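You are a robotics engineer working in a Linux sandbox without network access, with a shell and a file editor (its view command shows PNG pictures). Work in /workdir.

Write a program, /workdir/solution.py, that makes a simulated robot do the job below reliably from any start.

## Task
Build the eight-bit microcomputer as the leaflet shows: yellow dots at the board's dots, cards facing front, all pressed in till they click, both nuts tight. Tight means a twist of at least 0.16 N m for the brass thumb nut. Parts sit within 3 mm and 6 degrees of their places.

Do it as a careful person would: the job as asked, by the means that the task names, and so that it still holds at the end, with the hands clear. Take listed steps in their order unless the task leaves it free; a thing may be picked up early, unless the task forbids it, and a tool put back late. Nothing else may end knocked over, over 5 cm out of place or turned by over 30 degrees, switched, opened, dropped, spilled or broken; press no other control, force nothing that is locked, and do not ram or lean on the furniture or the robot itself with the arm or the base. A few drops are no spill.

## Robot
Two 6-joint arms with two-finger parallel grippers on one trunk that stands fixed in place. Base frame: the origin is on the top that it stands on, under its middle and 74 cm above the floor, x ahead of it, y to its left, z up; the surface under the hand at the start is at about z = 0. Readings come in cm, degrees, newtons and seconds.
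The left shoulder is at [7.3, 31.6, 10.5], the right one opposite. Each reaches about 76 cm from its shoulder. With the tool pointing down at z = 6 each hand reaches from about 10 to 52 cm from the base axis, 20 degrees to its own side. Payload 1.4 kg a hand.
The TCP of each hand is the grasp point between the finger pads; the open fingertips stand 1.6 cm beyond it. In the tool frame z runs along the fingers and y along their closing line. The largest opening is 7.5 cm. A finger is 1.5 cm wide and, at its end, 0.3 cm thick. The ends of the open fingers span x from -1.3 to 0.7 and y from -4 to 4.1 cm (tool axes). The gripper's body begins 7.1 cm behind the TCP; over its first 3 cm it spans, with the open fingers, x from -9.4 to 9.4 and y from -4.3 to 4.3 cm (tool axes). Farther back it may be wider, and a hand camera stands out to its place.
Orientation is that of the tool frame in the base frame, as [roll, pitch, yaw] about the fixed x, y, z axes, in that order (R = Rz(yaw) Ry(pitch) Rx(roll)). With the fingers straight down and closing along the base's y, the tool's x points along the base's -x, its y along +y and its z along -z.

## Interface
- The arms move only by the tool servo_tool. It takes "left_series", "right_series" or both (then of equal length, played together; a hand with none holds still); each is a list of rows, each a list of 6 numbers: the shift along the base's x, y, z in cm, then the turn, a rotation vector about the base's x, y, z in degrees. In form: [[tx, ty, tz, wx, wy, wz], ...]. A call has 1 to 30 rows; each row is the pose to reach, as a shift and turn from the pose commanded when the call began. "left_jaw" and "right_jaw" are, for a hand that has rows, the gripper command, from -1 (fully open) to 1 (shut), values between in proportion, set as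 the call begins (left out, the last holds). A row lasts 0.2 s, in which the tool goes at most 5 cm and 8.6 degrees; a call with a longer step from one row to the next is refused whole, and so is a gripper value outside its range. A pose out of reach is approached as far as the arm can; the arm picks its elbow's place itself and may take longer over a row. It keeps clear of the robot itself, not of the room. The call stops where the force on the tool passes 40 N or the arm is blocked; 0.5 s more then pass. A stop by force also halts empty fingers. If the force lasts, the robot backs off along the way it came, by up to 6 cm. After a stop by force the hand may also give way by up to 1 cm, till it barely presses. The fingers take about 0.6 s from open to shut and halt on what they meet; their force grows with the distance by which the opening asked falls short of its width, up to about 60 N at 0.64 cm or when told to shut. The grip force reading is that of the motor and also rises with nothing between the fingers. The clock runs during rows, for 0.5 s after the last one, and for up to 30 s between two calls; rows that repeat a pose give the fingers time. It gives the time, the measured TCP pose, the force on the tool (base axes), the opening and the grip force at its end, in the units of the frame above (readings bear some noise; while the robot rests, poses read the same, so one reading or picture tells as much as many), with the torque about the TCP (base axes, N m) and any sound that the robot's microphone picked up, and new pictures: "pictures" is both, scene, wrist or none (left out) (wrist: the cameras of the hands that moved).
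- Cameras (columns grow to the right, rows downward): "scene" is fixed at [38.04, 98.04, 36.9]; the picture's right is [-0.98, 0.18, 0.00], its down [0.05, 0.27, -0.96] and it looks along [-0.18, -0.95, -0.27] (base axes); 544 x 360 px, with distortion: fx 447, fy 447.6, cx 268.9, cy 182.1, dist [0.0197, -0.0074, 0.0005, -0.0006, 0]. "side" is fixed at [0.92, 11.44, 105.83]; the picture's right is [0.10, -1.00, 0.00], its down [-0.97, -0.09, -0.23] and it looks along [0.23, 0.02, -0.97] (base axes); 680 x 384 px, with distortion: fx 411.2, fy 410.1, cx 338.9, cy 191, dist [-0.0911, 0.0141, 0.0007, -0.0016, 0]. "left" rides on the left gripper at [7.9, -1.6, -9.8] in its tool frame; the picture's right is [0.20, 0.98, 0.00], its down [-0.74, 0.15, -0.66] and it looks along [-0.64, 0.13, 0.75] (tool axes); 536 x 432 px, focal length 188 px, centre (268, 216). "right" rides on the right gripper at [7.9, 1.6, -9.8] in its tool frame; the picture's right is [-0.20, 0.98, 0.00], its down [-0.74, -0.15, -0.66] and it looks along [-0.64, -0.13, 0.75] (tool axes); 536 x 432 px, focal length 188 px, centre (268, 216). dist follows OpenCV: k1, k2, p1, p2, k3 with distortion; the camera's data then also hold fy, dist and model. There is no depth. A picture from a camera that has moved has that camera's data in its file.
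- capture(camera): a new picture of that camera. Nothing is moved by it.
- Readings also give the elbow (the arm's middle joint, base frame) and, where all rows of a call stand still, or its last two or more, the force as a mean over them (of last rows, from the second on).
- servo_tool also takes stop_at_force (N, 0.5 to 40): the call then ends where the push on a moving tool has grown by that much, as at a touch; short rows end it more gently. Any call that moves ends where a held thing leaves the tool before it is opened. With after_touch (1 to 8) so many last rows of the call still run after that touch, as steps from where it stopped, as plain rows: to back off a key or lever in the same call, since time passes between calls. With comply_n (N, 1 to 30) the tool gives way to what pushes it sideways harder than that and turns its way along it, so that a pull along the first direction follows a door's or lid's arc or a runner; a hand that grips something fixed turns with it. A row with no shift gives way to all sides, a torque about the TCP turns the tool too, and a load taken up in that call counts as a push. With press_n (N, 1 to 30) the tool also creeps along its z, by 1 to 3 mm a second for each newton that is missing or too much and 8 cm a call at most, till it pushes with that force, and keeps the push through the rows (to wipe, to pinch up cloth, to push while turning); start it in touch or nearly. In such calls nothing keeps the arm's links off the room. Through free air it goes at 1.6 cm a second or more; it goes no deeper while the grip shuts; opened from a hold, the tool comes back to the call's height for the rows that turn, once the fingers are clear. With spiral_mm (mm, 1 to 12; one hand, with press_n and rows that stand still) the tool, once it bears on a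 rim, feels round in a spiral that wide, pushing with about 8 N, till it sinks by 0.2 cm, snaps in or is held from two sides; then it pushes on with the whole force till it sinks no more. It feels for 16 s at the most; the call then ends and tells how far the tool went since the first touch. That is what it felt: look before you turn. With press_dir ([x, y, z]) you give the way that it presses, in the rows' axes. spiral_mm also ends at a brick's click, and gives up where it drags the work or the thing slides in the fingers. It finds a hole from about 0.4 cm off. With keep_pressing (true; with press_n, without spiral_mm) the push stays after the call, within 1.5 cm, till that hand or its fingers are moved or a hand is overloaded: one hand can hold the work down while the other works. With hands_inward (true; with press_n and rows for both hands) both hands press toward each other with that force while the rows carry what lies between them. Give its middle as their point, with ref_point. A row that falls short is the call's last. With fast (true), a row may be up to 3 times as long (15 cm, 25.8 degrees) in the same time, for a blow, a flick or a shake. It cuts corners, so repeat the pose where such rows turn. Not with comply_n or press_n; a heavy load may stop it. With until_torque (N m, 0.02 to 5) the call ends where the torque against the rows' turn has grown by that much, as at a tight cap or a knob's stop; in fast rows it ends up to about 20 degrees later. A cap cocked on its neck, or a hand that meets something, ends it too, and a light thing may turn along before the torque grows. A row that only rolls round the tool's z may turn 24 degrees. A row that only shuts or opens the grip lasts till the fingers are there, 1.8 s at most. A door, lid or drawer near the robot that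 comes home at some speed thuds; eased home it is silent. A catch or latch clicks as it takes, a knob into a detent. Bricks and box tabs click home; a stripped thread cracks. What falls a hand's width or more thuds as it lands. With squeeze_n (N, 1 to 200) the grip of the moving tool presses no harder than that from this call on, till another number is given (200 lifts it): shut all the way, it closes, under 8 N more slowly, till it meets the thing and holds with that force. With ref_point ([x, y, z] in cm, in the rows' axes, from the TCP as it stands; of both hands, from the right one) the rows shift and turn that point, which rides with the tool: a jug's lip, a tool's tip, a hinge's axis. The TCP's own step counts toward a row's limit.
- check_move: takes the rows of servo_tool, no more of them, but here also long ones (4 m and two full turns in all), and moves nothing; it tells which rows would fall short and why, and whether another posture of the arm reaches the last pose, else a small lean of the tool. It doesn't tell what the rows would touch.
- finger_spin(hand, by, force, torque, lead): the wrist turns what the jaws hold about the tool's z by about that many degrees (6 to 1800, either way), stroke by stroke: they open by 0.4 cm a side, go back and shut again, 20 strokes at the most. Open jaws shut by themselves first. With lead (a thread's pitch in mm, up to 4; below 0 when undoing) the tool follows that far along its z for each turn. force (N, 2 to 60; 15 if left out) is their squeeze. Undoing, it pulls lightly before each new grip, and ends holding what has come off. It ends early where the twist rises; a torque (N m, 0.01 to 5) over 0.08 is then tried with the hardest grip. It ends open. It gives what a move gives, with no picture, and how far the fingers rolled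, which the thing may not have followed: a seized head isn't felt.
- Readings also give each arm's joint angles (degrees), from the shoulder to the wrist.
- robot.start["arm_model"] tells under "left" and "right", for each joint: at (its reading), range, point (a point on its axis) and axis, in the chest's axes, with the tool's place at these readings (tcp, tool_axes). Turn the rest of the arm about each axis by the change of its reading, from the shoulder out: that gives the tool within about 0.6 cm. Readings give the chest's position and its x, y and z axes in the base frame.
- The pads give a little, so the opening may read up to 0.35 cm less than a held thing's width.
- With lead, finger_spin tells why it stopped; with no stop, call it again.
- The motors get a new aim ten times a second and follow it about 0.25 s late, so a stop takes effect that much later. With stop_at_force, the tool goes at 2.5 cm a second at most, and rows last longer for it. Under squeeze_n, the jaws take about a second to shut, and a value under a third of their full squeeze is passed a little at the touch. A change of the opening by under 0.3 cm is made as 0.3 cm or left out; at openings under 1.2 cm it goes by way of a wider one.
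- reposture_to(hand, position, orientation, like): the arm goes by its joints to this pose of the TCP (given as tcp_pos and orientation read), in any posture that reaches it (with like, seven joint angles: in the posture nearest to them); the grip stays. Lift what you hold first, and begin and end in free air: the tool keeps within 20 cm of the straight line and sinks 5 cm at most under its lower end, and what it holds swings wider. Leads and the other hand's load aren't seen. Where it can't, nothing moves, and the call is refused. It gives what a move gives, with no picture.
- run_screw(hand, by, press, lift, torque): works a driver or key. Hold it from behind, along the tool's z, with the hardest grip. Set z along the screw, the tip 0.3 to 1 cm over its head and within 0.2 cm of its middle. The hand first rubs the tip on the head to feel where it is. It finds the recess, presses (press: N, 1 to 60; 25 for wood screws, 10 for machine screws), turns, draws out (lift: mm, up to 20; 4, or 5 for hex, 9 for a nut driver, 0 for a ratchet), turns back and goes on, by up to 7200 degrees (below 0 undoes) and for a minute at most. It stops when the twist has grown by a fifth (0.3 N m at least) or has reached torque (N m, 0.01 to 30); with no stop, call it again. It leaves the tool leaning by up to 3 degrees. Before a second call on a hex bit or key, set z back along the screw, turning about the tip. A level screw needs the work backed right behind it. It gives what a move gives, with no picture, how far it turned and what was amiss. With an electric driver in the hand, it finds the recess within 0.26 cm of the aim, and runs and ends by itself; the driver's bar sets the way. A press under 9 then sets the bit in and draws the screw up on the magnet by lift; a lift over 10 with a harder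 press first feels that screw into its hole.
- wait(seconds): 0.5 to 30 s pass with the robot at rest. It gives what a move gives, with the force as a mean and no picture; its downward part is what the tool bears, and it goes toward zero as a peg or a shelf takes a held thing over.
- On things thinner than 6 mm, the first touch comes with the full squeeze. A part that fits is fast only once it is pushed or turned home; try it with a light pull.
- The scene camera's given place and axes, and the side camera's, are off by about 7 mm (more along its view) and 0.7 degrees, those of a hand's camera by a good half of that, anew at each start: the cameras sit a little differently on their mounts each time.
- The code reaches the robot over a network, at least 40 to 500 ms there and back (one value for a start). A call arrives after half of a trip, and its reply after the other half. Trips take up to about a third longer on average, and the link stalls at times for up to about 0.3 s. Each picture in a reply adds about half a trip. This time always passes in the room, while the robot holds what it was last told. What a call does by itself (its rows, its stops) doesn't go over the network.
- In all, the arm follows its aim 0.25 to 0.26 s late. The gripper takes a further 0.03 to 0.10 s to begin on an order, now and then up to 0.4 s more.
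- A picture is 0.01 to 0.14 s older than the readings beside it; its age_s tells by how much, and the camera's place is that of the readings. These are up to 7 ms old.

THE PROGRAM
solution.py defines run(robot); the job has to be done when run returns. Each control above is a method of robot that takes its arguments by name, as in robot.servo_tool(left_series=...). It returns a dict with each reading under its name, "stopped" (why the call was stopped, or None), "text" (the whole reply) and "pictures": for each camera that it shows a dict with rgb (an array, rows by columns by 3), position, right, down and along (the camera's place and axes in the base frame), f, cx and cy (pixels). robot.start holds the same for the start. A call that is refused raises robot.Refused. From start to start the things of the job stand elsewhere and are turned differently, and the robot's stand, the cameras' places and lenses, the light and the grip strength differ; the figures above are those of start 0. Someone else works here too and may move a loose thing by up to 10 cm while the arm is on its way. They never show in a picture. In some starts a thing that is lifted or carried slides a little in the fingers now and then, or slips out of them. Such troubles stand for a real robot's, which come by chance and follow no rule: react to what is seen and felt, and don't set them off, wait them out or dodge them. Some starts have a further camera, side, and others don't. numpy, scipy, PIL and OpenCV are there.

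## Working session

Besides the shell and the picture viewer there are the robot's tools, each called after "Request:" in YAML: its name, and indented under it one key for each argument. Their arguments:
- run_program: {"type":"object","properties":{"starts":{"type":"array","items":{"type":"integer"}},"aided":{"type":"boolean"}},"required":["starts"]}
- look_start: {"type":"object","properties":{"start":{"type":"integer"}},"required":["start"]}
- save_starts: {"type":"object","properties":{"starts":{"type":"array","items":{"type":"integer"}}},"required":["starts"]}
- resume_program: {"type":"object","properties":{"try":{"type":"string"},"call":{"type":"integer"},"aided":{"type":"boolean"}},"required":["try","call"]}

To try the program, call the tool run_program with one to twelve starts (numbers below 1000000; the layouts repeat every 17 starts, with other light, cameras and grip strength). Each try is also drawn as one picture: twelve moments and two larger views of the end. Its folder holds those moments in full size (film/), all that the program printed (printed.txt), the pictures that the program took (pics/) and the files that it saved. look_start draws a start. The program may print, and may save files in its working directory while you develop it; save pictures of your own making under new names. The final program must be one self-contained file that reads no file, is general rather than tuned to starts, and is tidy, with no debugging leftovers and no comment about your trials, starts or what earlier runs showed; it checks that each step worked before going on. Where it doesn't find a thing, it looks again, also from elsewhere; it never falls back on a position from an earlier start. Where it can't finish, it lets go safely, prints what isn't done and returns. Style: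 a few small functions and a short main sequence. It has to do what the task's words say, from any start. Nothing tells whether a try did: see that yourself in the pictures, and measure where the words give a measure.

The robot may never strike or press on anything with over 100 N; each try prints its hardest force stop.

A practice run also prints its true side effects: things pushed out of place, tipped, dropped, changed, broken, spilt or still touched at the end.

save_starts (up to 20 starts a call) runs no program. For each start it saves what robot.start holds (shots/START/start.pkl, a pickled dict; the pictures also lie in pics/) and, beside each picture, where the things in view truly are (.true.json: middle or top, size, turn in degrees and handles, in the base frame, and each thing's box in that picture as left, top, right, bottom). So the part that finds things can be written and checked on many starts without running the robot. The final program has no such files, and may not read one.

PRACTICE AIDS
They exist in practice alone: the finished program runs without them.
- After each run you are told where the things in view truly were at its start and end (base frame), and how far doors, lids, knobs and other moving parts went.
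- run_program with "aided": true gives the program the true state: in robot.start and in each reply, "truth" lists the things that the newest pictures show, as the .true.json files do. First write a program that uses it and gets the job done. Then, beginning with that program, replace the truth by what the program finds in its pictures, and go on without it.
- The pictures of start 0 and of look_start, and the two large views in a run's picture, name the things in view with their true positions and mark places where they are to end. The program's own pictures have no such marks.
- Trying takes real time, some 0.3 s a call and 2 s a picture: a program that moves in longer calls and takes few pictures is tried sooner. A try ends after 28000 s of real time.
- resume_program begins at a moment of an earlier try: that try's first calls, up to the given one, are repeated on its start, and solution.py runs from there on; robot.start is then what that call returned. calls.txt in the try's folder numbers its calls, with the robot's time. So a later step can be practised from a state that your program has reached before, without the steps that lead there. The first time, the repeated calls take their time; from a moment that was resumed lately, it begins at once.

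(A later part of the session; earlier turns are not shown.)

View /workdir/v/m.png

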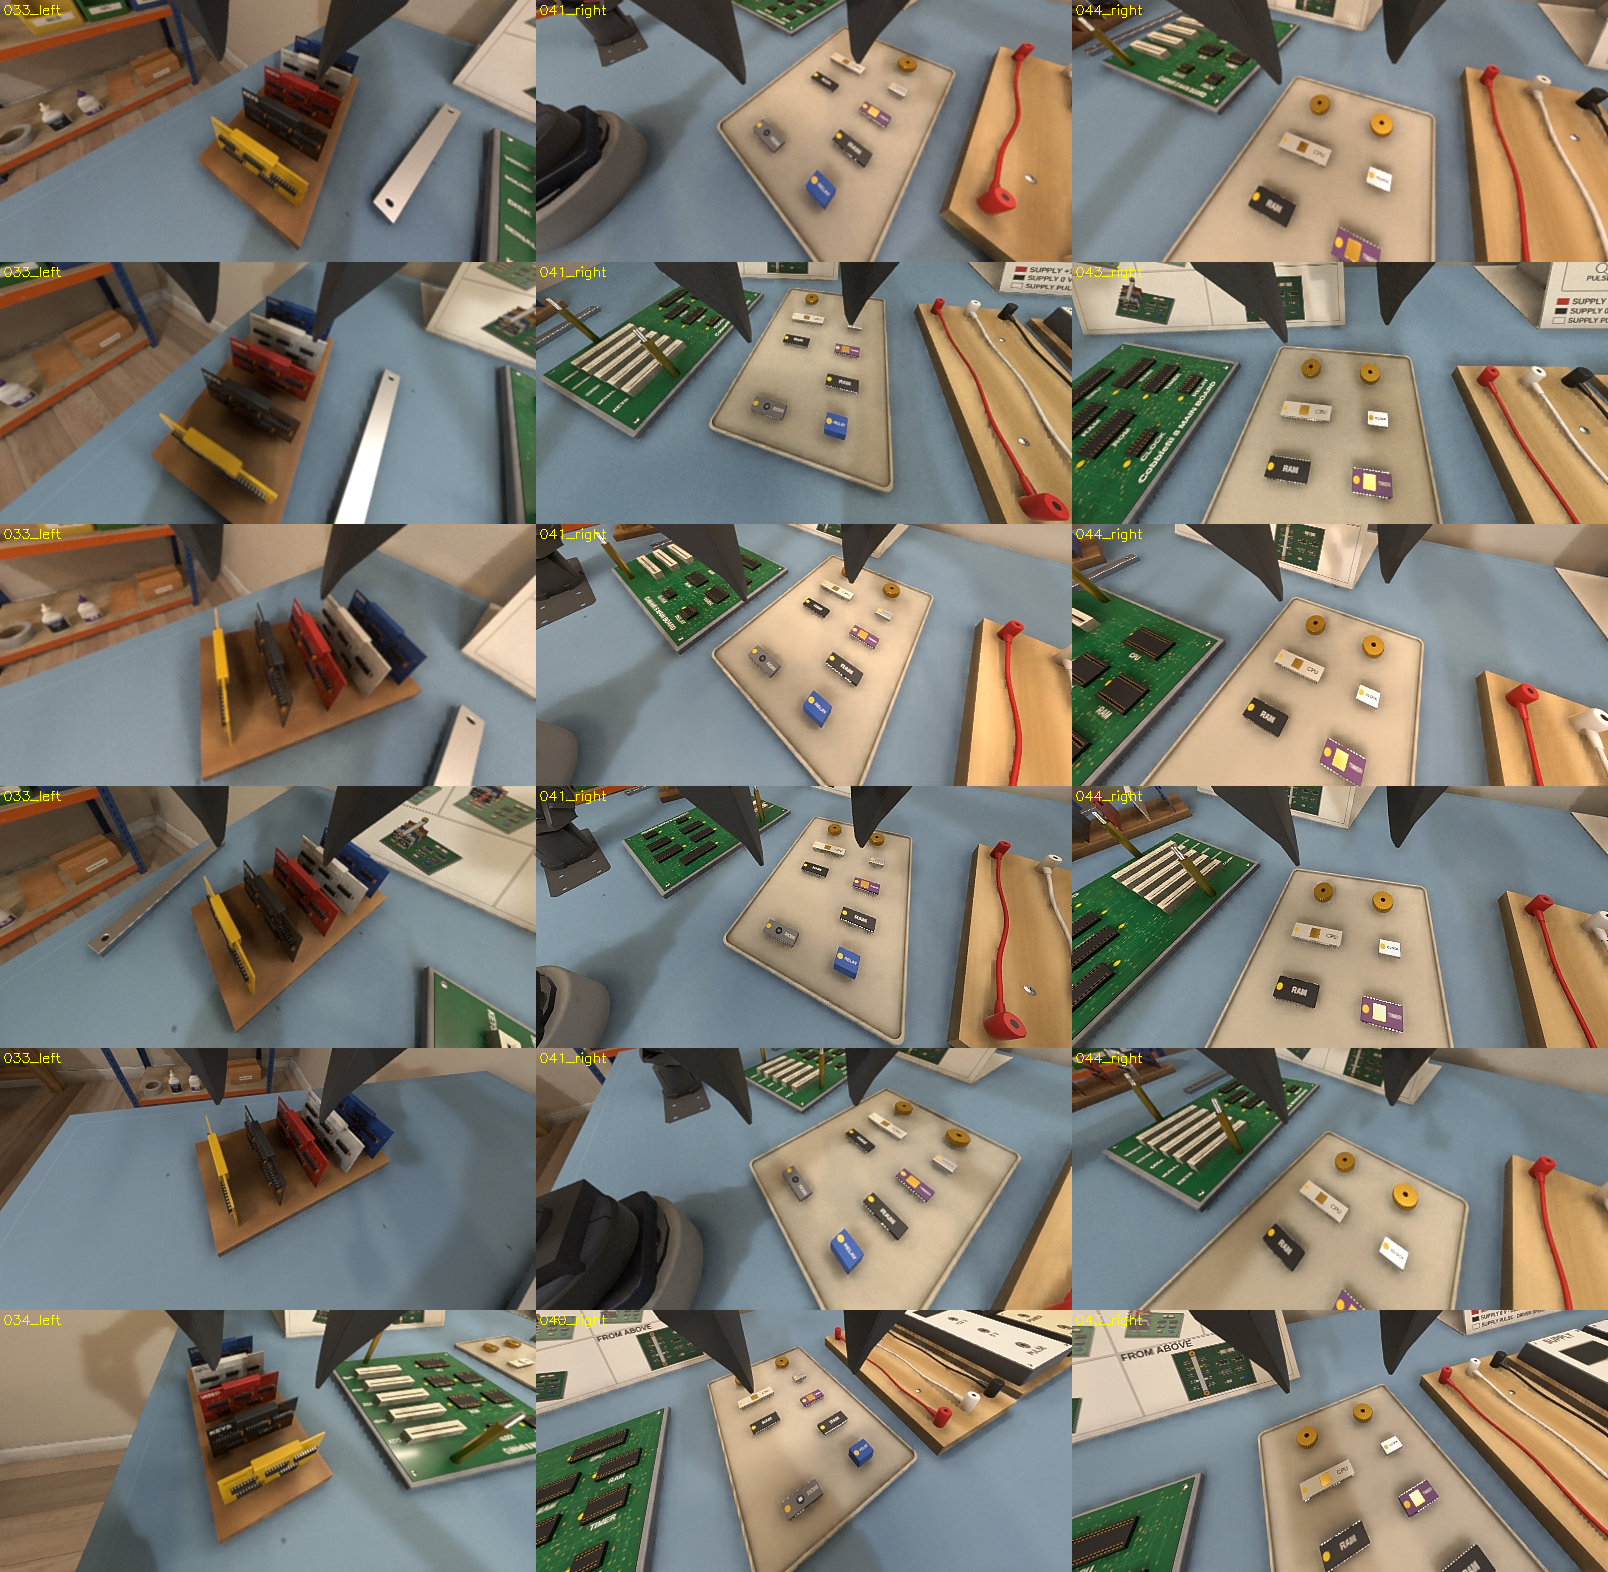

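```bash
cd /workdir && ls && wc -l src/*.py dev.py data.py && cat build.sh && cat src/a_geo.py src/b_vision.py
```

```text
resume: call number = prefix calls + own calls (see calls.txt; _n is one more than own calls). Board moved 6.5cm was NOT flagged as side effect. After force stop cmd = measured pose.
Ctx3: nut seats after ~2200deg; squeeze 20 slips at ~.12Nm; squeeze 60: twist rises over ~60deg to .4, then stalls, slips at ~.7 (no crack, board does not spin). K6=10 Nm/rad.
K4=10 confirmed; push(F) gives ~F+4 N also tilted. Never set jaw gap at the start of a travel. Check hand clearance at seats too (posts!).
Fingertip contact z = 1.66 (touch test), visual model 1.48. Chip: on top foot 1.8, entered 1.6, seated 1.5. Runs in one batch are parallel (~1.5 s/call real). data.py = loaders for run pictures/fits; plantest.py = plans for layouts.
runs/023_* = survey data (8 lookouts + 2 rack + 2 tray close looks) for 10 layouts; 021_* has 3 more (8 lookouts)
__pycache__
an1.py
an2.py
ba0.py
ba1.py
ba2.py
ba3.py
ba_in.pkl
ba_out.pkl
ba_out2.pkl
build.sh
data.py
dev.py
fing.py
kin.py
kreg.py
layouts.pkl
lib.py
log.txt
mont.py
ortho.py
pics
plantest.py
prog.py
rack.py
rack_ba.pkl
reach.py
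runs
shots
solution.py
src
start0
sweep.pkl
tray.py
tray_ba.pkl
trk.py
v
xp.py
   76 src/a_geo.py
  132 src/b_vision.py
  103 src/c_kit.py
  196 src/d_arm.py
  123 src/e_bench.py
   15 src/f_survey.py
  260 src/g_skills.py
   99 dev.py
   27 data.py
 1031 total
#!/bin/sh
cd /workdir; cat src/*.py > prog.py
"""Builds the eight-bit microcomputer: seven chips, five cards, the hold-down bar and two nuts.

The arms' readings are too coarse for the fits, so each hand's camera matches solid models of the
kit to its pictures and steers the held part against the board in the same picture.
Lengths are in cm, angles in degrees, forces in N; poses are 4 x 4 matrices.
"""
from copy import copy

import cv2
import numpy as np
from numpy.linalg import inv, norm
from scipy.spatial.transform import Rotation


class Setback(Exception):
    """A step did not work out."""


# ---------------------------------------------------------------- poses and solids

def pose(shift=(0, 0, 0), turn=(0, 0, 0)):
    T = np.eye(4)
    T[:3, :3] = cv2.Rodrigues(np.radians(np.array(turn, float)))[0]
    T[:3, 3] = shift
    return T


def flat(x, y, yaw=0, z=0):
    return pose([x, y, z], [0, 0, yaw])


def up(height):
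    return pose([0, 0, height])


def split(T):
    """Shift and rotation vector of a pose."""
    return np.r_[T[:3, 3], Rotation.from_matrix(T[:3, :3]).as_rotvec(degrees=True)]


def yaw_of(T):
    return np.degrees(np.arctan2(T[1, 0], T[0, 0]))


def apply(T, points):
    return np.asarray(points, float) @ T[:3, :3].T + T[:3, 3]


def unit(v):
    return v / (norm(v, axis=-1, keepdims=True) + 1e-9)


def grid(*axes):
    return np.stack(np.meshgrid(*axes, indexing="ij"), -1).reshape(-1, len(axes)).astype(float)


def prism(ring, low, high, colour):
    """A convex solid: its lower ring of corners, its upper one and its colour."""
    return np.c_[ring, np.full(len(ring), low)], np.c_[ring, np.full(len(ring), high)], colour


def box(x, y, length, width, low, high, colour=(0, 0, 0)):
    ring = np.array([[-1, -1], [1, -1], [1, 1], [-1, 1]]) * [length / 2, width / 2]
    return prism(ring + [x, y], low, high, colour)


def disc(x, y, radius, low, high, colour, sides=10, twist=0):
    angle = np.radians(np.arange(sides) * 360 / sides + twist)
    ring = np.c_[np.cos(angle), np.sin(angle)] * radius * (1 + 3.3 / sides ** 2)
    return prism(ring + [x, y], low, high, colour)


def moved(solids, T):
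    return [(apply(T, low), apply(T, high), colour) for low, high, colour in solids]


# ---------------------------------------------------------------- matching models to pictures

FOCAL, CENTRE, FREE_ROWS = 187.5, np.array([268.0, 216.0]), 262
TABLE = (115, 135, 155)
WIDE, NARROW = (8, 6, 4, 4, 3, 3, 2, 2, 1.5, 1, 1), (3, 2, 2, 1.5, 1, 1)


def pixels(points):
    return points[..., :2] / np.maximum(points[..., 2:], 0.5) * FOCAL + CENTRE


def sample(image, uv):
    return cv2.remap(image, uv.astype(np.float32), None, cv2.INTER_LINEAR, borderMode=cv2.BORDER_REPLICATE)


class Model:
    """Convex solids with points along their edges, among other solids that hide them or lie behind."""

    def __init__(self, solids, step, others=()):
        planes, self.first, rows, self.own = [], [], [], len(solids)
        solids = [*solids, *others]
        for k, (low, high, _) in enumerate(solids):
            low2, high2 = np.roll(low, -1, 0), np.roll(high, -1, 0)
            top = unit(np.cross(low[1] - low[0], low[2] - low[1]))
            side = unit(np.cross(low2 - low, high - low))
            self.first.append(len(planes))
            planes += [np.r_[n, n @ p] for n, p in zip([top, -top, *side], [high[0], low[0], *low])]
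            for i in range(len(low) if k < self.own else 0):
                for a, b, *faces in ((high[i], high2[i], top, side[i]), (low[i], low2[i], -top, side[i]),
                                     (low[i], high[i], side[i - 1], side[i])):
                    count = max(1, int(norm(b - a) / step)) if norm(b - a) > 0.06 else 0
                    rows += [np.r_[a + (b - a) * (j + 1) / (count + 1), unit(b - a), faces[0], faces[1], k]
                             for j in range(count)]
        rows = np.array(rows)
        self.points, self.tangents, self.face1, self.face2 = np.split(rows[:, :12], 4, 1)
        self.owner, self.planes = rows[:, 12].astype(int), np.array(planes)
        self.colours = np.array([colour for _, _, colour in solids], float)

    def cast(self, eye, rays):
        """The solid that each ray meets first, and how far along it."""
        slope = rays @ self.planes[:, :3].T
        slope[np.abs(slope) < 1e-9] = 1e-9
        t = (self.planes[:, 3] - self.planes[:, :3] @ eye) / slope
        near = np.maximum.reduceat(np.where(slope < 0, t, -1e9), self.first, 1)
        far = np.minimum.reduceat(np.where(slope > 0, t, 1e9), self.first, 1)
        near[(near > far) | (near < 0)] = np.inf
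        return near.argmin(1), near.min(1)

    def edges(self, T, hidden):
        """The edge points in view, the way outward at each, and the step in colour across it."""
        eye, seen = inv(T)[:3, 3], apply(T, self.points)
        rays, uv = self.points - eye, pixels(seen)
        front1, front2 = (self.face1 * rays).sum(1) < 0, (self.face2 * rays).sum(1) < 0
        fold = front1 & front2 & (self.face1[:, 2] > 0.9)
        i = np.flatnonzero(((front1 != front2) | fold) & (seen[:, 2] > 3) & (np.abs(uv - CENTRE) < CENTRE - 3).all(1)
                           & (sample(hidden, uv[None])[0] == 0))
        out = unit(np.cross(rays[i], self.tangents[i]))
        out *= np.sign((out * (self.face2[i] + np.where(fold[i, None], -1, 1) * self.face1[i])).sum(1))[:, None]
        pixel = out * seen[i, 2:] / FOCAL
        inner, depth = self.cast(eye, rays[i] - 0.1 * pixel)
        outer, behind = self.cast(eye, rays[i] + 0.7 * pixel)
        own = self.colours[self.owner[i]]
        step = own - np.where(np.isfinite(behind)[:, None], self.colours[outer], TABLE)
        step = np.where(fold[i, None], 0.28 * own, step)
        keep = (inner == self.owner[i]) & np.isfinite(depth) & (behind > 0.97) & (norm(step, axis=1) > 25)
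        return self.points[i[keep]], out[keep], unit(step[keep])


def nearest_edges(image, T, points, out, step, reach):
    """Where the picture shows each edge point, the edge's normal there, and how plain it is."""
    seen = apply(T, points)
    uv = pixels(seen)
    across = unit(np.cross(seen, np.cross(out @ T[:3, :3].T, seen)))
    along = unit(pixels(seen + 0.01 * np.cross(unit(seen), across)) - uv)
    normal = along[:, ::-1] * [1, -1]
    normal *= np.sign((normal * (pixels(seen + 0.01 * across) - uv)).sum(1))[:, None]
    s = np.arange(-2 * reach - 2, 2 * reach + 2.1, 0.5)
    line = uv[:, None] + s[None, :, None] * normal[:, None]
    profile = sum(sample(image, line + k * along[:, None]) for k in (-1, 0, 1)) / 3
    slope = ((profile[:, :-2] - profile[:, 2:]) * step[:, None]).sum(2)
    slope, s = (slope[:, :-2] + 2 * slope[:, 1:-1] + slope[:, 2:]) / 4, s[2:-2]
    peak = (slope[:, 1:-1] >= slope[:, :-2]) & (slope[:, 1:-1] > slope[:, 2:])
    score = peak * np.sqrt(np.clip(slope[:, 1:-1], 0, 60)) * np.exp(-0.5 * (s[1:-1] / reach) ** 2)
    best = score.argmax(1) + 1
    left, middle, right = (slope[np.arange(len(best)), best + k] for k in (-1, 0, 1))
    shift = s[best] + 0.25 * np.clip((left - right) / np.minimum(left - 2 * middle + right, -1e-6), -1, 1)
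    return uv + shift[:, None] * normal, normal, np.clip((middle - 4) / 16, 0, 1) * (score.max(1) > 0)


def track(image, hidden, model, start, slack, reaches, pivot=np.eye(4)):
    """The model's pose before the camera and the share of its edges that fit.

    It may leave start by about slack: shifts and turns in the axes of pivot, a frame on the model.
    """
    T, prior = start, np.diag(1 / np.array(slack, float) ** 2)
    for k, reach in enumerate(reaches):
        if k in (0, len(reaches) // 2, len(reaches) - 1):
            points, out, step = model.edges(T, hidden)
            if len(points) < 12:
                return start, 0
        uv, normal, plain = nearest_edges(image, T, points, out, step, reach)
        for _ in range(4):
            seen = apply(T, points)
            miss = ((uv - pixels(seen)) * normal).sum(1)
            weight = plain / (1 + (miss / (0.45 * reach)) ** 2) ** 2
            pull = np.c_[normal, -(normal * seen[:, :2]).sum(1) / seen[:, 2]] * FOCAL / seen[:, 2:] @ (T @ pivot)[:3, :3]
            J = np.c_[pull, np.radians(np.cross(apply(inv(pivot), points), pull))]
            change = np.linalg.solve(J.T @ (J * weight[:, None]) + prior,
                                     J.T @ (weight * miss) - prior @ split(inv(start @ pivot) @ T @ pivot))
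            T = T @ pivot @ pose(change[:3], change[3:]) @ inv(pivot)
    return T, weight.mean()


def aligned(image, hidden, model, T, span):
    """The pose turned about the camera by the shift, up to span pixels, that matches the colours best."""
    uv = grid(np.arange(1.5, FREE_ROWS - 2, 4), np.arange(1.5, 536, 4))[:, ::-1]
    rays = np.c_[(uv - CENTRE) / FOCAL, np.ones(len(uv))]
    solid, depth = model.cast(inv(T)[:3, 3], rays @ T[:3, :3])
    hit = np.isfinite(depth) & (solid < model.own)
    if not hit.any():
        return T
    drawn = np.where(hit[:, None], model.colours[solid], TABLE).reshape(-1, 134, 3).astype(np.float32)
    small, free = (cv2.resize(a[:4 * len(drawn)], (134, len(drawn)), interpolation=cv2.INTER_AREA)
                   for a in (image, 1 - hidden.astype(np.float32)))
    small, drawn = (cv2.GaussianBlur(a, (0, 0), 0.8) - cv2.GaussianBlur(a, (0, 0), 4) for a in (small, drawn))
    pad = span // 4
    small = cv2.copyMakeBorder(small * free[..., None], pad, pad, pad, pad, cv2.BORDER_CONSTANT)
    shift = (np.array(cv2.minMaxLoc(cv2.matchTemplate(small, drawn, cv2.TM_CCORR))[3]) - pad) * 4
    middle = rays[hit].mean(0)
    return pose(turn=np.degrees(np.cross(unit(middle), unit(middle + np.r_[shift / FOCAL, 0])))) @ T
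```

```bash
cd /workdir && cat src/c_kit.py src/d_arm.py
```

```text
# ---------------------------------------------------------------- the kit, as the leaflet shows it

GREEN, BLACK, CREAM, YELLOW = (45, 110, 50), (48, 40, 38), (225, 210, 178), (220, 182, 45)
STEEL, BRASS, GOLD, WOOD = (170, 160, 150), (130, 105, 25), (175, 133, 50), (135, 90, 50)
BEIGE, FINGER = (190, 170, 140), (55, 52, 50)
PCB_TOP, SOCKET_TOP, SLOT_TOP, SHOULDER, STUD_TOP = 1.4, 1.83, 2.6, 8.0, 9.8
SLOT_X, POST_Y, TRAY_FLOOR, RACK_FLOOR = -6.2, 8.2, 0.4, 0.8
# name, colour, the body's length, width and top; the socket's x, y, length, width and contact row
CHIPS = [("processor", CREAM, 5.2, 1.44, 0.8, 5.8, 6.2, 5.35, 2.05, 0.762),
         ("first memory chip", BLACK, 3.7, 1.42, 0.8, 3.0, 2.2, 3.83, 2.05, 0.762),
         ("second memory chip", BLACK, 3.7, 1.42, 0.8, 8.8, 2.2, 3.83, 2.05, 0.762),
         ("window chip", (120, 110, 105), 3.7, 1.42, 0.8, 3.0, -1.8, 3.83, 2.05, 0.762),
         ("timer", (115, 55, 120), 3.17, 1.42, 0.8, 8.8, -1.8, 3.32, 2.05, 0.762),
         ("clock", STEEL, 2.0, 1.27, 0.9, 3.0, -6.0, 2.06, 1.33, 0.381),
         ("relay", (45, 85, 170), 2.0, 1.5, 1.9, 8.8, -6.0, 2.06, 1.57, 0.508)]
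# name, colour, the slot's y
CARDS = [("red card", (150, 30, 25), 5.2), ("yellow card", (200, 155, 15), 2.6), ("blue card", (30, 60, 115), 0),
         ("white card", (195, 180, 155), -2.6), ("black card", (40, 36, 30), -5.2)]
# How far the mouth of its seat lies above a part's place, and how far the part sinks into it unpressed.
DEPTHS = {"chip": (0.36, 0.22), "card": (0.8, 0.3), "bar": (1.8, 1.8), "nut": (0.8, 0.3)}
TIGHT = 0.42
FINGERTIP = np.array([0.07, 0, 1.66])


def hold(height, yaw, tilt):
    """The tool in a part's frame: fingertips at that height, tilted about their closing line."""
    lift = 0.3 * abs(np.sin(np.radians(tilt)))
    return flat(0, 0, yaw, height + lift) @ pose(turn=[0, 180 + tilt, 0]) @ pose(-FINGERTIP)


class Thing:
    """Something with a shape, whose pose is kept relative to its host: a stand, a hand or the table."""

    def __init__(self, name, solids, colour, step=0.3):
        self.name, self.solids, self.colour, self.step = name, solids, colour, step
        self.model = Model(solids, step)
        self.host = self.local = None
        corners = [np.vstack(solid[:2]) for solid in solids]
        self.lows, self.highs = np.array([c.min(0) for c in corners]), np.array([c.max(0) for c in corners])

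    @property
    def pose(self):
        return self.local if self.host is None else self.host.pose @ self.local

    def put(self, T, host=None):
        self.host, self.local = host, T if host is None else inv(host.pose) @ T

    def distance(self, points):
        local = apply(inv(self.pose), points)[:, None]
        return np.maximum(self.lows - local, local - self.highs).max(2).min(1)


class Part(Thing):
    """A thing to be fitted: its seat on the board, how deep it goes in and how it is held."""

    def __init__(self, name, kind, solids, seat, width, height, yaws, turns=(0,)):
        super().__init__(name, solids, solids[0][2], 0.12 if kind in ("chip", "nut") else 0.2)
        self.kind, self.seat, self.width, self.height, (self.depth, self.entry) = kind, seat, width, height, DEPTHS[kind]
        self.yaws, self.turns, self.top, self.done = yaws, turns, self.highs[:, 2].max(), False


def make_board():
    solids = [box(0, 0, 25.6, 19.2, 1.14, 1.18, STEEL), box(0, 0, 24.55, 18.35, 1.18, PCB_TOP, GREEN)]
    solids += [box(SLOT_X, y, 7.65, 1.21, PCB_TOP, SLOT_TOP, CREAM) for _, _, y in CARDS]
    for *_, x, y, length, width, row in CHIPS:
        solids += [box(x, y, length, width, PCB_TOP, SOCKET_TOP, BLACK),
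                   disc(x - length / 2 - 0.51, y, 0.255, PCB_TOP, PCB_TOP + 0.01, YELLOW, 8)]
        solids += [box(x, y + s * row, length - 0.31, 0.38, SOCKET_TOP, SOCKET_TOP + 0.01, GOLD) for s in (-1, 1)]
    for y in (POST_Y, -POST_Y):
        solids += [disc(SLOT_X, y, 0.42, PCB_TOP, SHOULDER, BRASS, 6, 30),
                   disc(SLOT_X, y, 0.2, SHOULDER, STUD_TOP, STEEL, 8)]
    return Thing("board", solids, GREEN)


def make_tray():
    solids = [box(0, 0, 17.8, 25.8, 0, TRAY_FLOOR, BEIGE)]
    for s in (-1, 1):
        solids += [box(s * 8.75, 0, 0.3, 25.8, TRAY_FLOOR, 0.95, BEIGE), box(0, s * 12.75, 17.2, 0.3, TRAY_FLOOR, 0.95, BEIGE)]
    return Thing("tray", solids, BEIGE)


def make_parts():
    """The parts in the leaflet's order. A part's frame stands at the middle of its underside."""
    parts = []
    for name, colour, length, width, top, x, y, *_ in CHIPS:
        solids = [box(0, 0, length, width, 0.4, top, colour), disc(0.33 - length / 2, 0, 0.25, top, top + 0.01, YELLOW)]
        if name in ("processor", "timer"):
            solids.append(box(-0.2, 0, 1, 0.95, top, top + 0.03, GOLD))
        parts.append(Part(name, "chip", solids, flat(x, y, 0, SOCKET_TOP - 0.36), length,
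                          max(0.42, top - 0.9), (90, -90)))
    for name, colour, y in CARDS:
        solids = [box(0, 0, 9.2, 0.16, 0.8, 6.1, colour), box(0, 0, 4.2, 0.8, 5.2, 6.2, np.multiply(colour, 1.1)),
                  box(0, 0, 6.4, 0.16, 0, 0.8, GOLD)]
        parts.append(Part(name, "card", solids, flat(SLOT_X, y, 0, SLOT_TOP - 0.8), 0.8, 4.9, (0, 180)))
    solids = [box(0, 0, 1.8, 18.6, 0, 1, (200, 195, 185))] + [disc(0, y, 0.4, 1, 1.01, BLACK) for y in (POST_Y, -POST_Y)]
    parts.append(Part("bar", "bar", solids, flat(SLOT_X, 0, 0, SHOULDER), 1.8, 0.3, (90, -90), (0, 180)))
    for name, y in (("back nut", POST_Y), ("front nut", -POST_Y)):
        solids = [disc(0, 0, 1.17, 0.5, 1.3, (175, 125, 25), 16), disc(0, 0, 0.25, 1.3, 1.31, BLACK, 8)]
        around = range(0, 360, 15)
        parts.append(Part(name, "nut", solids, flat(SLOT_X, y, 0, SHOULDER + 1), 2.34, 0.45, around, around))
    return parts


# ---------------------------------------------------------------- the arms

SHOULDERS = {"left": np.array([6, 30, 10.5]), "right": np.array([6, -30, 10.5])}
MOUNTS = {"left": pose([7.9, -1.6, -9.8], [-34.37, -27.97, 74.67]),
          "right": pose([7.9, 1.6, -9.8], [-29.58, -36.22, 96.78])}
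LINKS = np.array([[2, 0, 0], [0, 0, 26.4], [-6, 0, 24.5], [0, 0, 7.4], [0, 0, 0], [4.4, 16.63, 0]])
AXES, FLANGE = np.eye(3)[[2, 1, 1, 1, 0, 1]], pose(turn=[-90, 0, 0])
LOWEST, HIGHEST = np.array([-140, -88, 22, -88, 15, -118]), np.array([140, 118, 175, 88, 165, 118])
# How far a joint trails its command by friction, either way, and by weight; its stiffness in N cm a degree.
FRICTION, DROOP = np.array([0.48, 1.35, 0.85, 0.7, 0.65, 0.8]), np.array([0, 0, -0.5, -0.15, 0, 0])
STIFFNESS = np.radians([8000, 8000, 8000, 1000, 1000, 1000])


def chain(side, q):
    """The frames of the six joints and of the tool."""
    frames = [pose(SHOULDERS[side])]
    for axis, link, angle in zip(AXES, LINKS, q):
        frames.append(frames[-1] @ pose(turn=axis * angle) @ pose(link))
    return frames[:6] + [frames[6] @ FLANGE]


def joints_for(side, T):
    """The joint angles for tool poses."""
    wrist = T[..., :3, :] @ [-4.4, 0, -16.63, 1] - SHOULDERS[side]
    swing = np.arctan2(wrist[..., 1], wrist[..., 0])
    back = Rotation.from_rotvec(-swing.reshape(-1, 1) * AXES[0]).as_matrix().reshape(*swing.shape, 3, 3)
    M = back @ T[..., :3, :3] @ FLANGE[:3, :3].T
    pitch = np.arctan2(-M[..., 0, 1], -M[..., 2, 1]) + np.pi
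    r, z = norm(wrist[..., :2], axis=-1) - 2 - 7.4 * np.sin(pitch), wrist[..., 2] - 7.4 * np.cos(pitch)
    upper, fore = 26.4, np.hypot(6, 24.5)
    bend = np.arccos(np.clip((r * r + z * z - upper ** 2 - fore ** 2) / (2 * upper * fore), -1, 1))
    shoulder = np.arctan2(r, z) - np.arctan2(fore * np.sin(bend), upper + fore * np.cos(bend))
    elbow = bend + np.arctan2(6, 24.5)
    return np.degrees(np.stack([swing, shoulder, elbow, pitch - shoulder - elbow, np.arccos(np.clip(M[..., 1, 1], -1, 1)),
                                np.arctan2(M[..., 1, 0], -M[..., 1, 2])], -1))


def room(q):
    """How far joint angles stay inside their limits."""
    return (np.minimum(q - LOWEST, HIGHEST - q) / [1, 1, 2, 1, 1, 1]).min(-1)


def levers(side, q, point):
    """Each joint's torque for a downward unit force at a point of the tool."""
    *joints, tool = chain(side, q)
    return np.array([-np.cross(T[:3, :3] @ axis, apply(tool, point) - T[:3, 3])[2] for T, axis in zip(joints, AXES)])


def fingers(gap, bulk=0.0):
    def ring(s, x0, x1, y0, y1, z):
        return np.array([[x, s * (gap / 2 + y), z] for x, y in ((x0, y0), (x1, y0), (x1, y1), (x0, y1))])[::s]
    return [(ring(s, -4.5, 0.61 + bulk / 5, 0.18, 1.31 + bulk, -3), ring(s, -0.56, 0.71, -0.02, 0.2, 1.48), FINGER)
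            for s in (1, -1)]


class Arm:
    """One arm with its camera. Its pose is what the readings tell, set right by the errors learnt so far."""

    def __init__(self, robot, side, errors):
        self.robot, self.side, self.mount = robot, side, MOUNTS[side]
        self.errors, self.bias = errors, np.zeros(6)
        self.held, self.clicks = None, 0
        self.note(robot.start)
        self.aim = self.read

    def note(self, reply):
        T = pose(reply[self.side + "_tcp_pos"])
        T[:3, :3] = Rotation.from_euler("xyz", reply[self.side + "_orientation"], degrees=True).as_matrix()
        self.read, self.gap = joints_for(self.side, T), reply[self.side + "_finger_gap"]
        self.twist = reply[self.side + "_wrist_torque"][2]
        self.clicks += "snap" in reply["text"] or "click" in reply["text"]

    def skew(self, q, errors):
        """True joint angles less their readings: offsets, and sag under the hand's weight."""
        return errors[:6] + np.r_[0, errors[6:], 0] * levers(self.side, q, [-4.4, 0, -13]) / 30

    @property
    def pose(self):
        return self.tool_at(self.read)

    @property
    def camera(self):
        return self.pose @ self.mount

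    def tool_at(self, q):
        return chain(self.side, q + self.skew(q, self.errors))[-1]

    def solve(self, T):
        """The joint readings at which the tool truly has this pose."""
        q = joints_for(self.side, T)
        return q - self.skew(q - self.skew(q, self.errors), self.errors)

    def strain(self, T, lift):
        """What it costs to work at these tool poses and lift from them; endless where it can't be done."""
        spare = np.minimum(*(room(joints_for(self.side, up(z) @ T) - self.errors[:6]) for z in (0, lift)))
        return np.where(spare > 3, np.maximum(10 - spare, 0) ** 2 * 0.6, np.inf)

    def play(self, aims, **options):
        """Commands these joint readings, one to a row."""
        aims = np.clip(aims, LOWEST + 0.3, HIGHEST - 0.3)
        for first in range(0, len(aims), 24):
            now, rows = chain(self.side, self.aim)[-1], []
            for self.aim in aims[first:first + 24]:
                T = chain(self.side, self.aim)[-1]
                rows.append(np.r_[T[:3, 3] - now[:3, 3], split(T @ inv(now))[3:]].tolist())
            reply = self.robot.servo_tool(**{self.side + "_series": rows}, **options)
            self.note(reply)
            if reply["stopped"]:
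                self.aim = self.read
                if "until_torque" in options and "torque" in reply["stopped"]:
                    return
                raise Setback("the %s arm was stopped: %s" % (self.side, reply["stopped"]))

    def resync(self):
        """Makes the commanded pose known again; for free air only."""
        T = chain(self.side, self.read)[-1]
        self.aim, self.bias = self.read, np.zeros(6)
        self.note(self.robot.reposture_to(hand=self.side, position=T[:3, 3].tolist(), orientation=Rotation.from_matrix(
            T[:3, :3]).as_euler("xyz", degrees=True).tolist()))

    def between(self, a, b, pace):
        A, B = chain(self.side, a)[-1], chain(self.side, b)[-1]
        count = int(max(norm(B[:3, 3] - A[:3, 3]) * 1.2 / pace, np.abs(b - a).max() / pace / 1.5,
                        norm(split(B @ inv(A))[3:]) / pace / 1.5)) + 1
        return list(np.linspace(a, b, count + 1)[1:])

    def follow(self, path, pace=3, **options):
        """Moves through joint readings, with the command ahead of each joint by its friction."""
        last, lead, aims = self.read, self.aim - self.read - DROOP, [self.aim]
        for goal in path:
            for q in self.between(last, goal, pace):
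                lead = np.clip(lead + 10 * (q - last), -FRICTION, FRICTION)
                aims += self.between(aims[-1], q + DROOP + lead, 3.6)
                last = q
        self.play(aims[1:] + aims[-1:], **options)

    def go(self, T, pace=1.5, **options):
        """Moves the tool along a straight line."""
        start = self.pose
        step = split(inv(start) @ T)
        count = int(max(norm(step[:3]), norm(step[3:]) / 3) / pace) + 1
        self.follow([self.solve(start @ pose(step[:3] * k / count, step[3:] * k / count))
                     for k in range(1, count + 1)], pace, **options)

    def downward(self, T):
        return self.solve(up(-0.5) @ T) - self.solve(up(0.5) @ T)

    def settle(self, T, point, within):
        """Brings a point of the tool exactly to its place at T, by short run-ups from above."""
        goal, down = self.solve(T), self.downward(T)
        way = np.where(down < 0, -1, 1)
        for attempt in range(10):
            miss = apply(self.pose, point) - apply(T, point)
            if attempt and norm(miss * [1, 1, 0.4]) < within * (1 + attempt / 10) and norm(split(inv(T) @ self.pose)[3:]) < 1:
                break
            if attempt:
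                self.bias = np.clip(self.bias + (goal - self.read) / min(attempt, 2), -3, 3)
            end = goal + DROOP + way * FRICTION + self.bias
            back = end - way * (2 * FRICTION + 0.7) - 0.3 * down
            self.play(self.between(self.aim, back, 2) + list(np.linspace(back, end, 5)) + [end])

    def lower(self, depth):
        """Goes on straight down from a settled pose; what it meets is pressed only lightly."""
        end = self.aim + self.solve(up(-depth) @ self.pose) - self.read
        self.play(list(np.linspace(self.aim, end, int(depth / 0.25) + 2)[1:]) + [end])

    def push(self, force, point=FINGERTIP):
        """Presses straight down on what the tool touches, with nothing to the sides; 0 lets the arm go slack."""
        torque = force * levers(self.side, self.read, point)
        end = self.read + DROOP + torque / STIFFNESS + (force > 0) * np.clip(self.downward(self.pose) * 5, -1, 1) * FRICTION
        self.play(self.between(self.aim, end, 0.7) + [end])

    def jaws(self, gap, squeeze=200):
        self.play([self.aim] * (7 if gap == 0 else 4), squeeze_n=squeeze, **{self.side + "_jaw": 1 - min(gap, 7.5) / 3.75})

    def snap(self):
        self.image = self.robot.capture(camera=self.side)["pictures"][self.side]["rgb"].astype(np.float32)

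    def hidden(self, solids=()):
        """The pixels that the hand, and these solids in its frame, cover."""
        mask = np.zeros((432, 536), np.uint8)
        mask[FREE_ROWS:] = 1
        for low, high, _ in moved(fingers(self.gap, 0.5) + list(solids), inv(self.mount)):
            cv2.fillConvexPoly(mask, cv2.convexHull(pixels(np.vstack([low, high])).round().astype(np.int32)), 1)
        return cv2.dilate(mask, np.ones((5, 5), np.uint8))

    def find_fingers(self, image):
        """Learns how the camera sits on its mount from where it shows the fingers."""
        model, mask = Model(fingers(self.gap), 0.15), np.zeros((432, 536), np.uint8)
        start = aligned(image, mask, model, inv(MOUNTS[self.side]), 16)
        start = pose(apply(start, [0, 0, 0]) - inv(MOUNTS[self.side])[:3, 3]) @ inv(MOUNTS[self.side])
        T, quality = track(image, mask, model, start, (0.3, 0.3, 0.3, 0.05, 0.05, 0.05), WIDE)
        self.mount = inv(T)
        return quality
```

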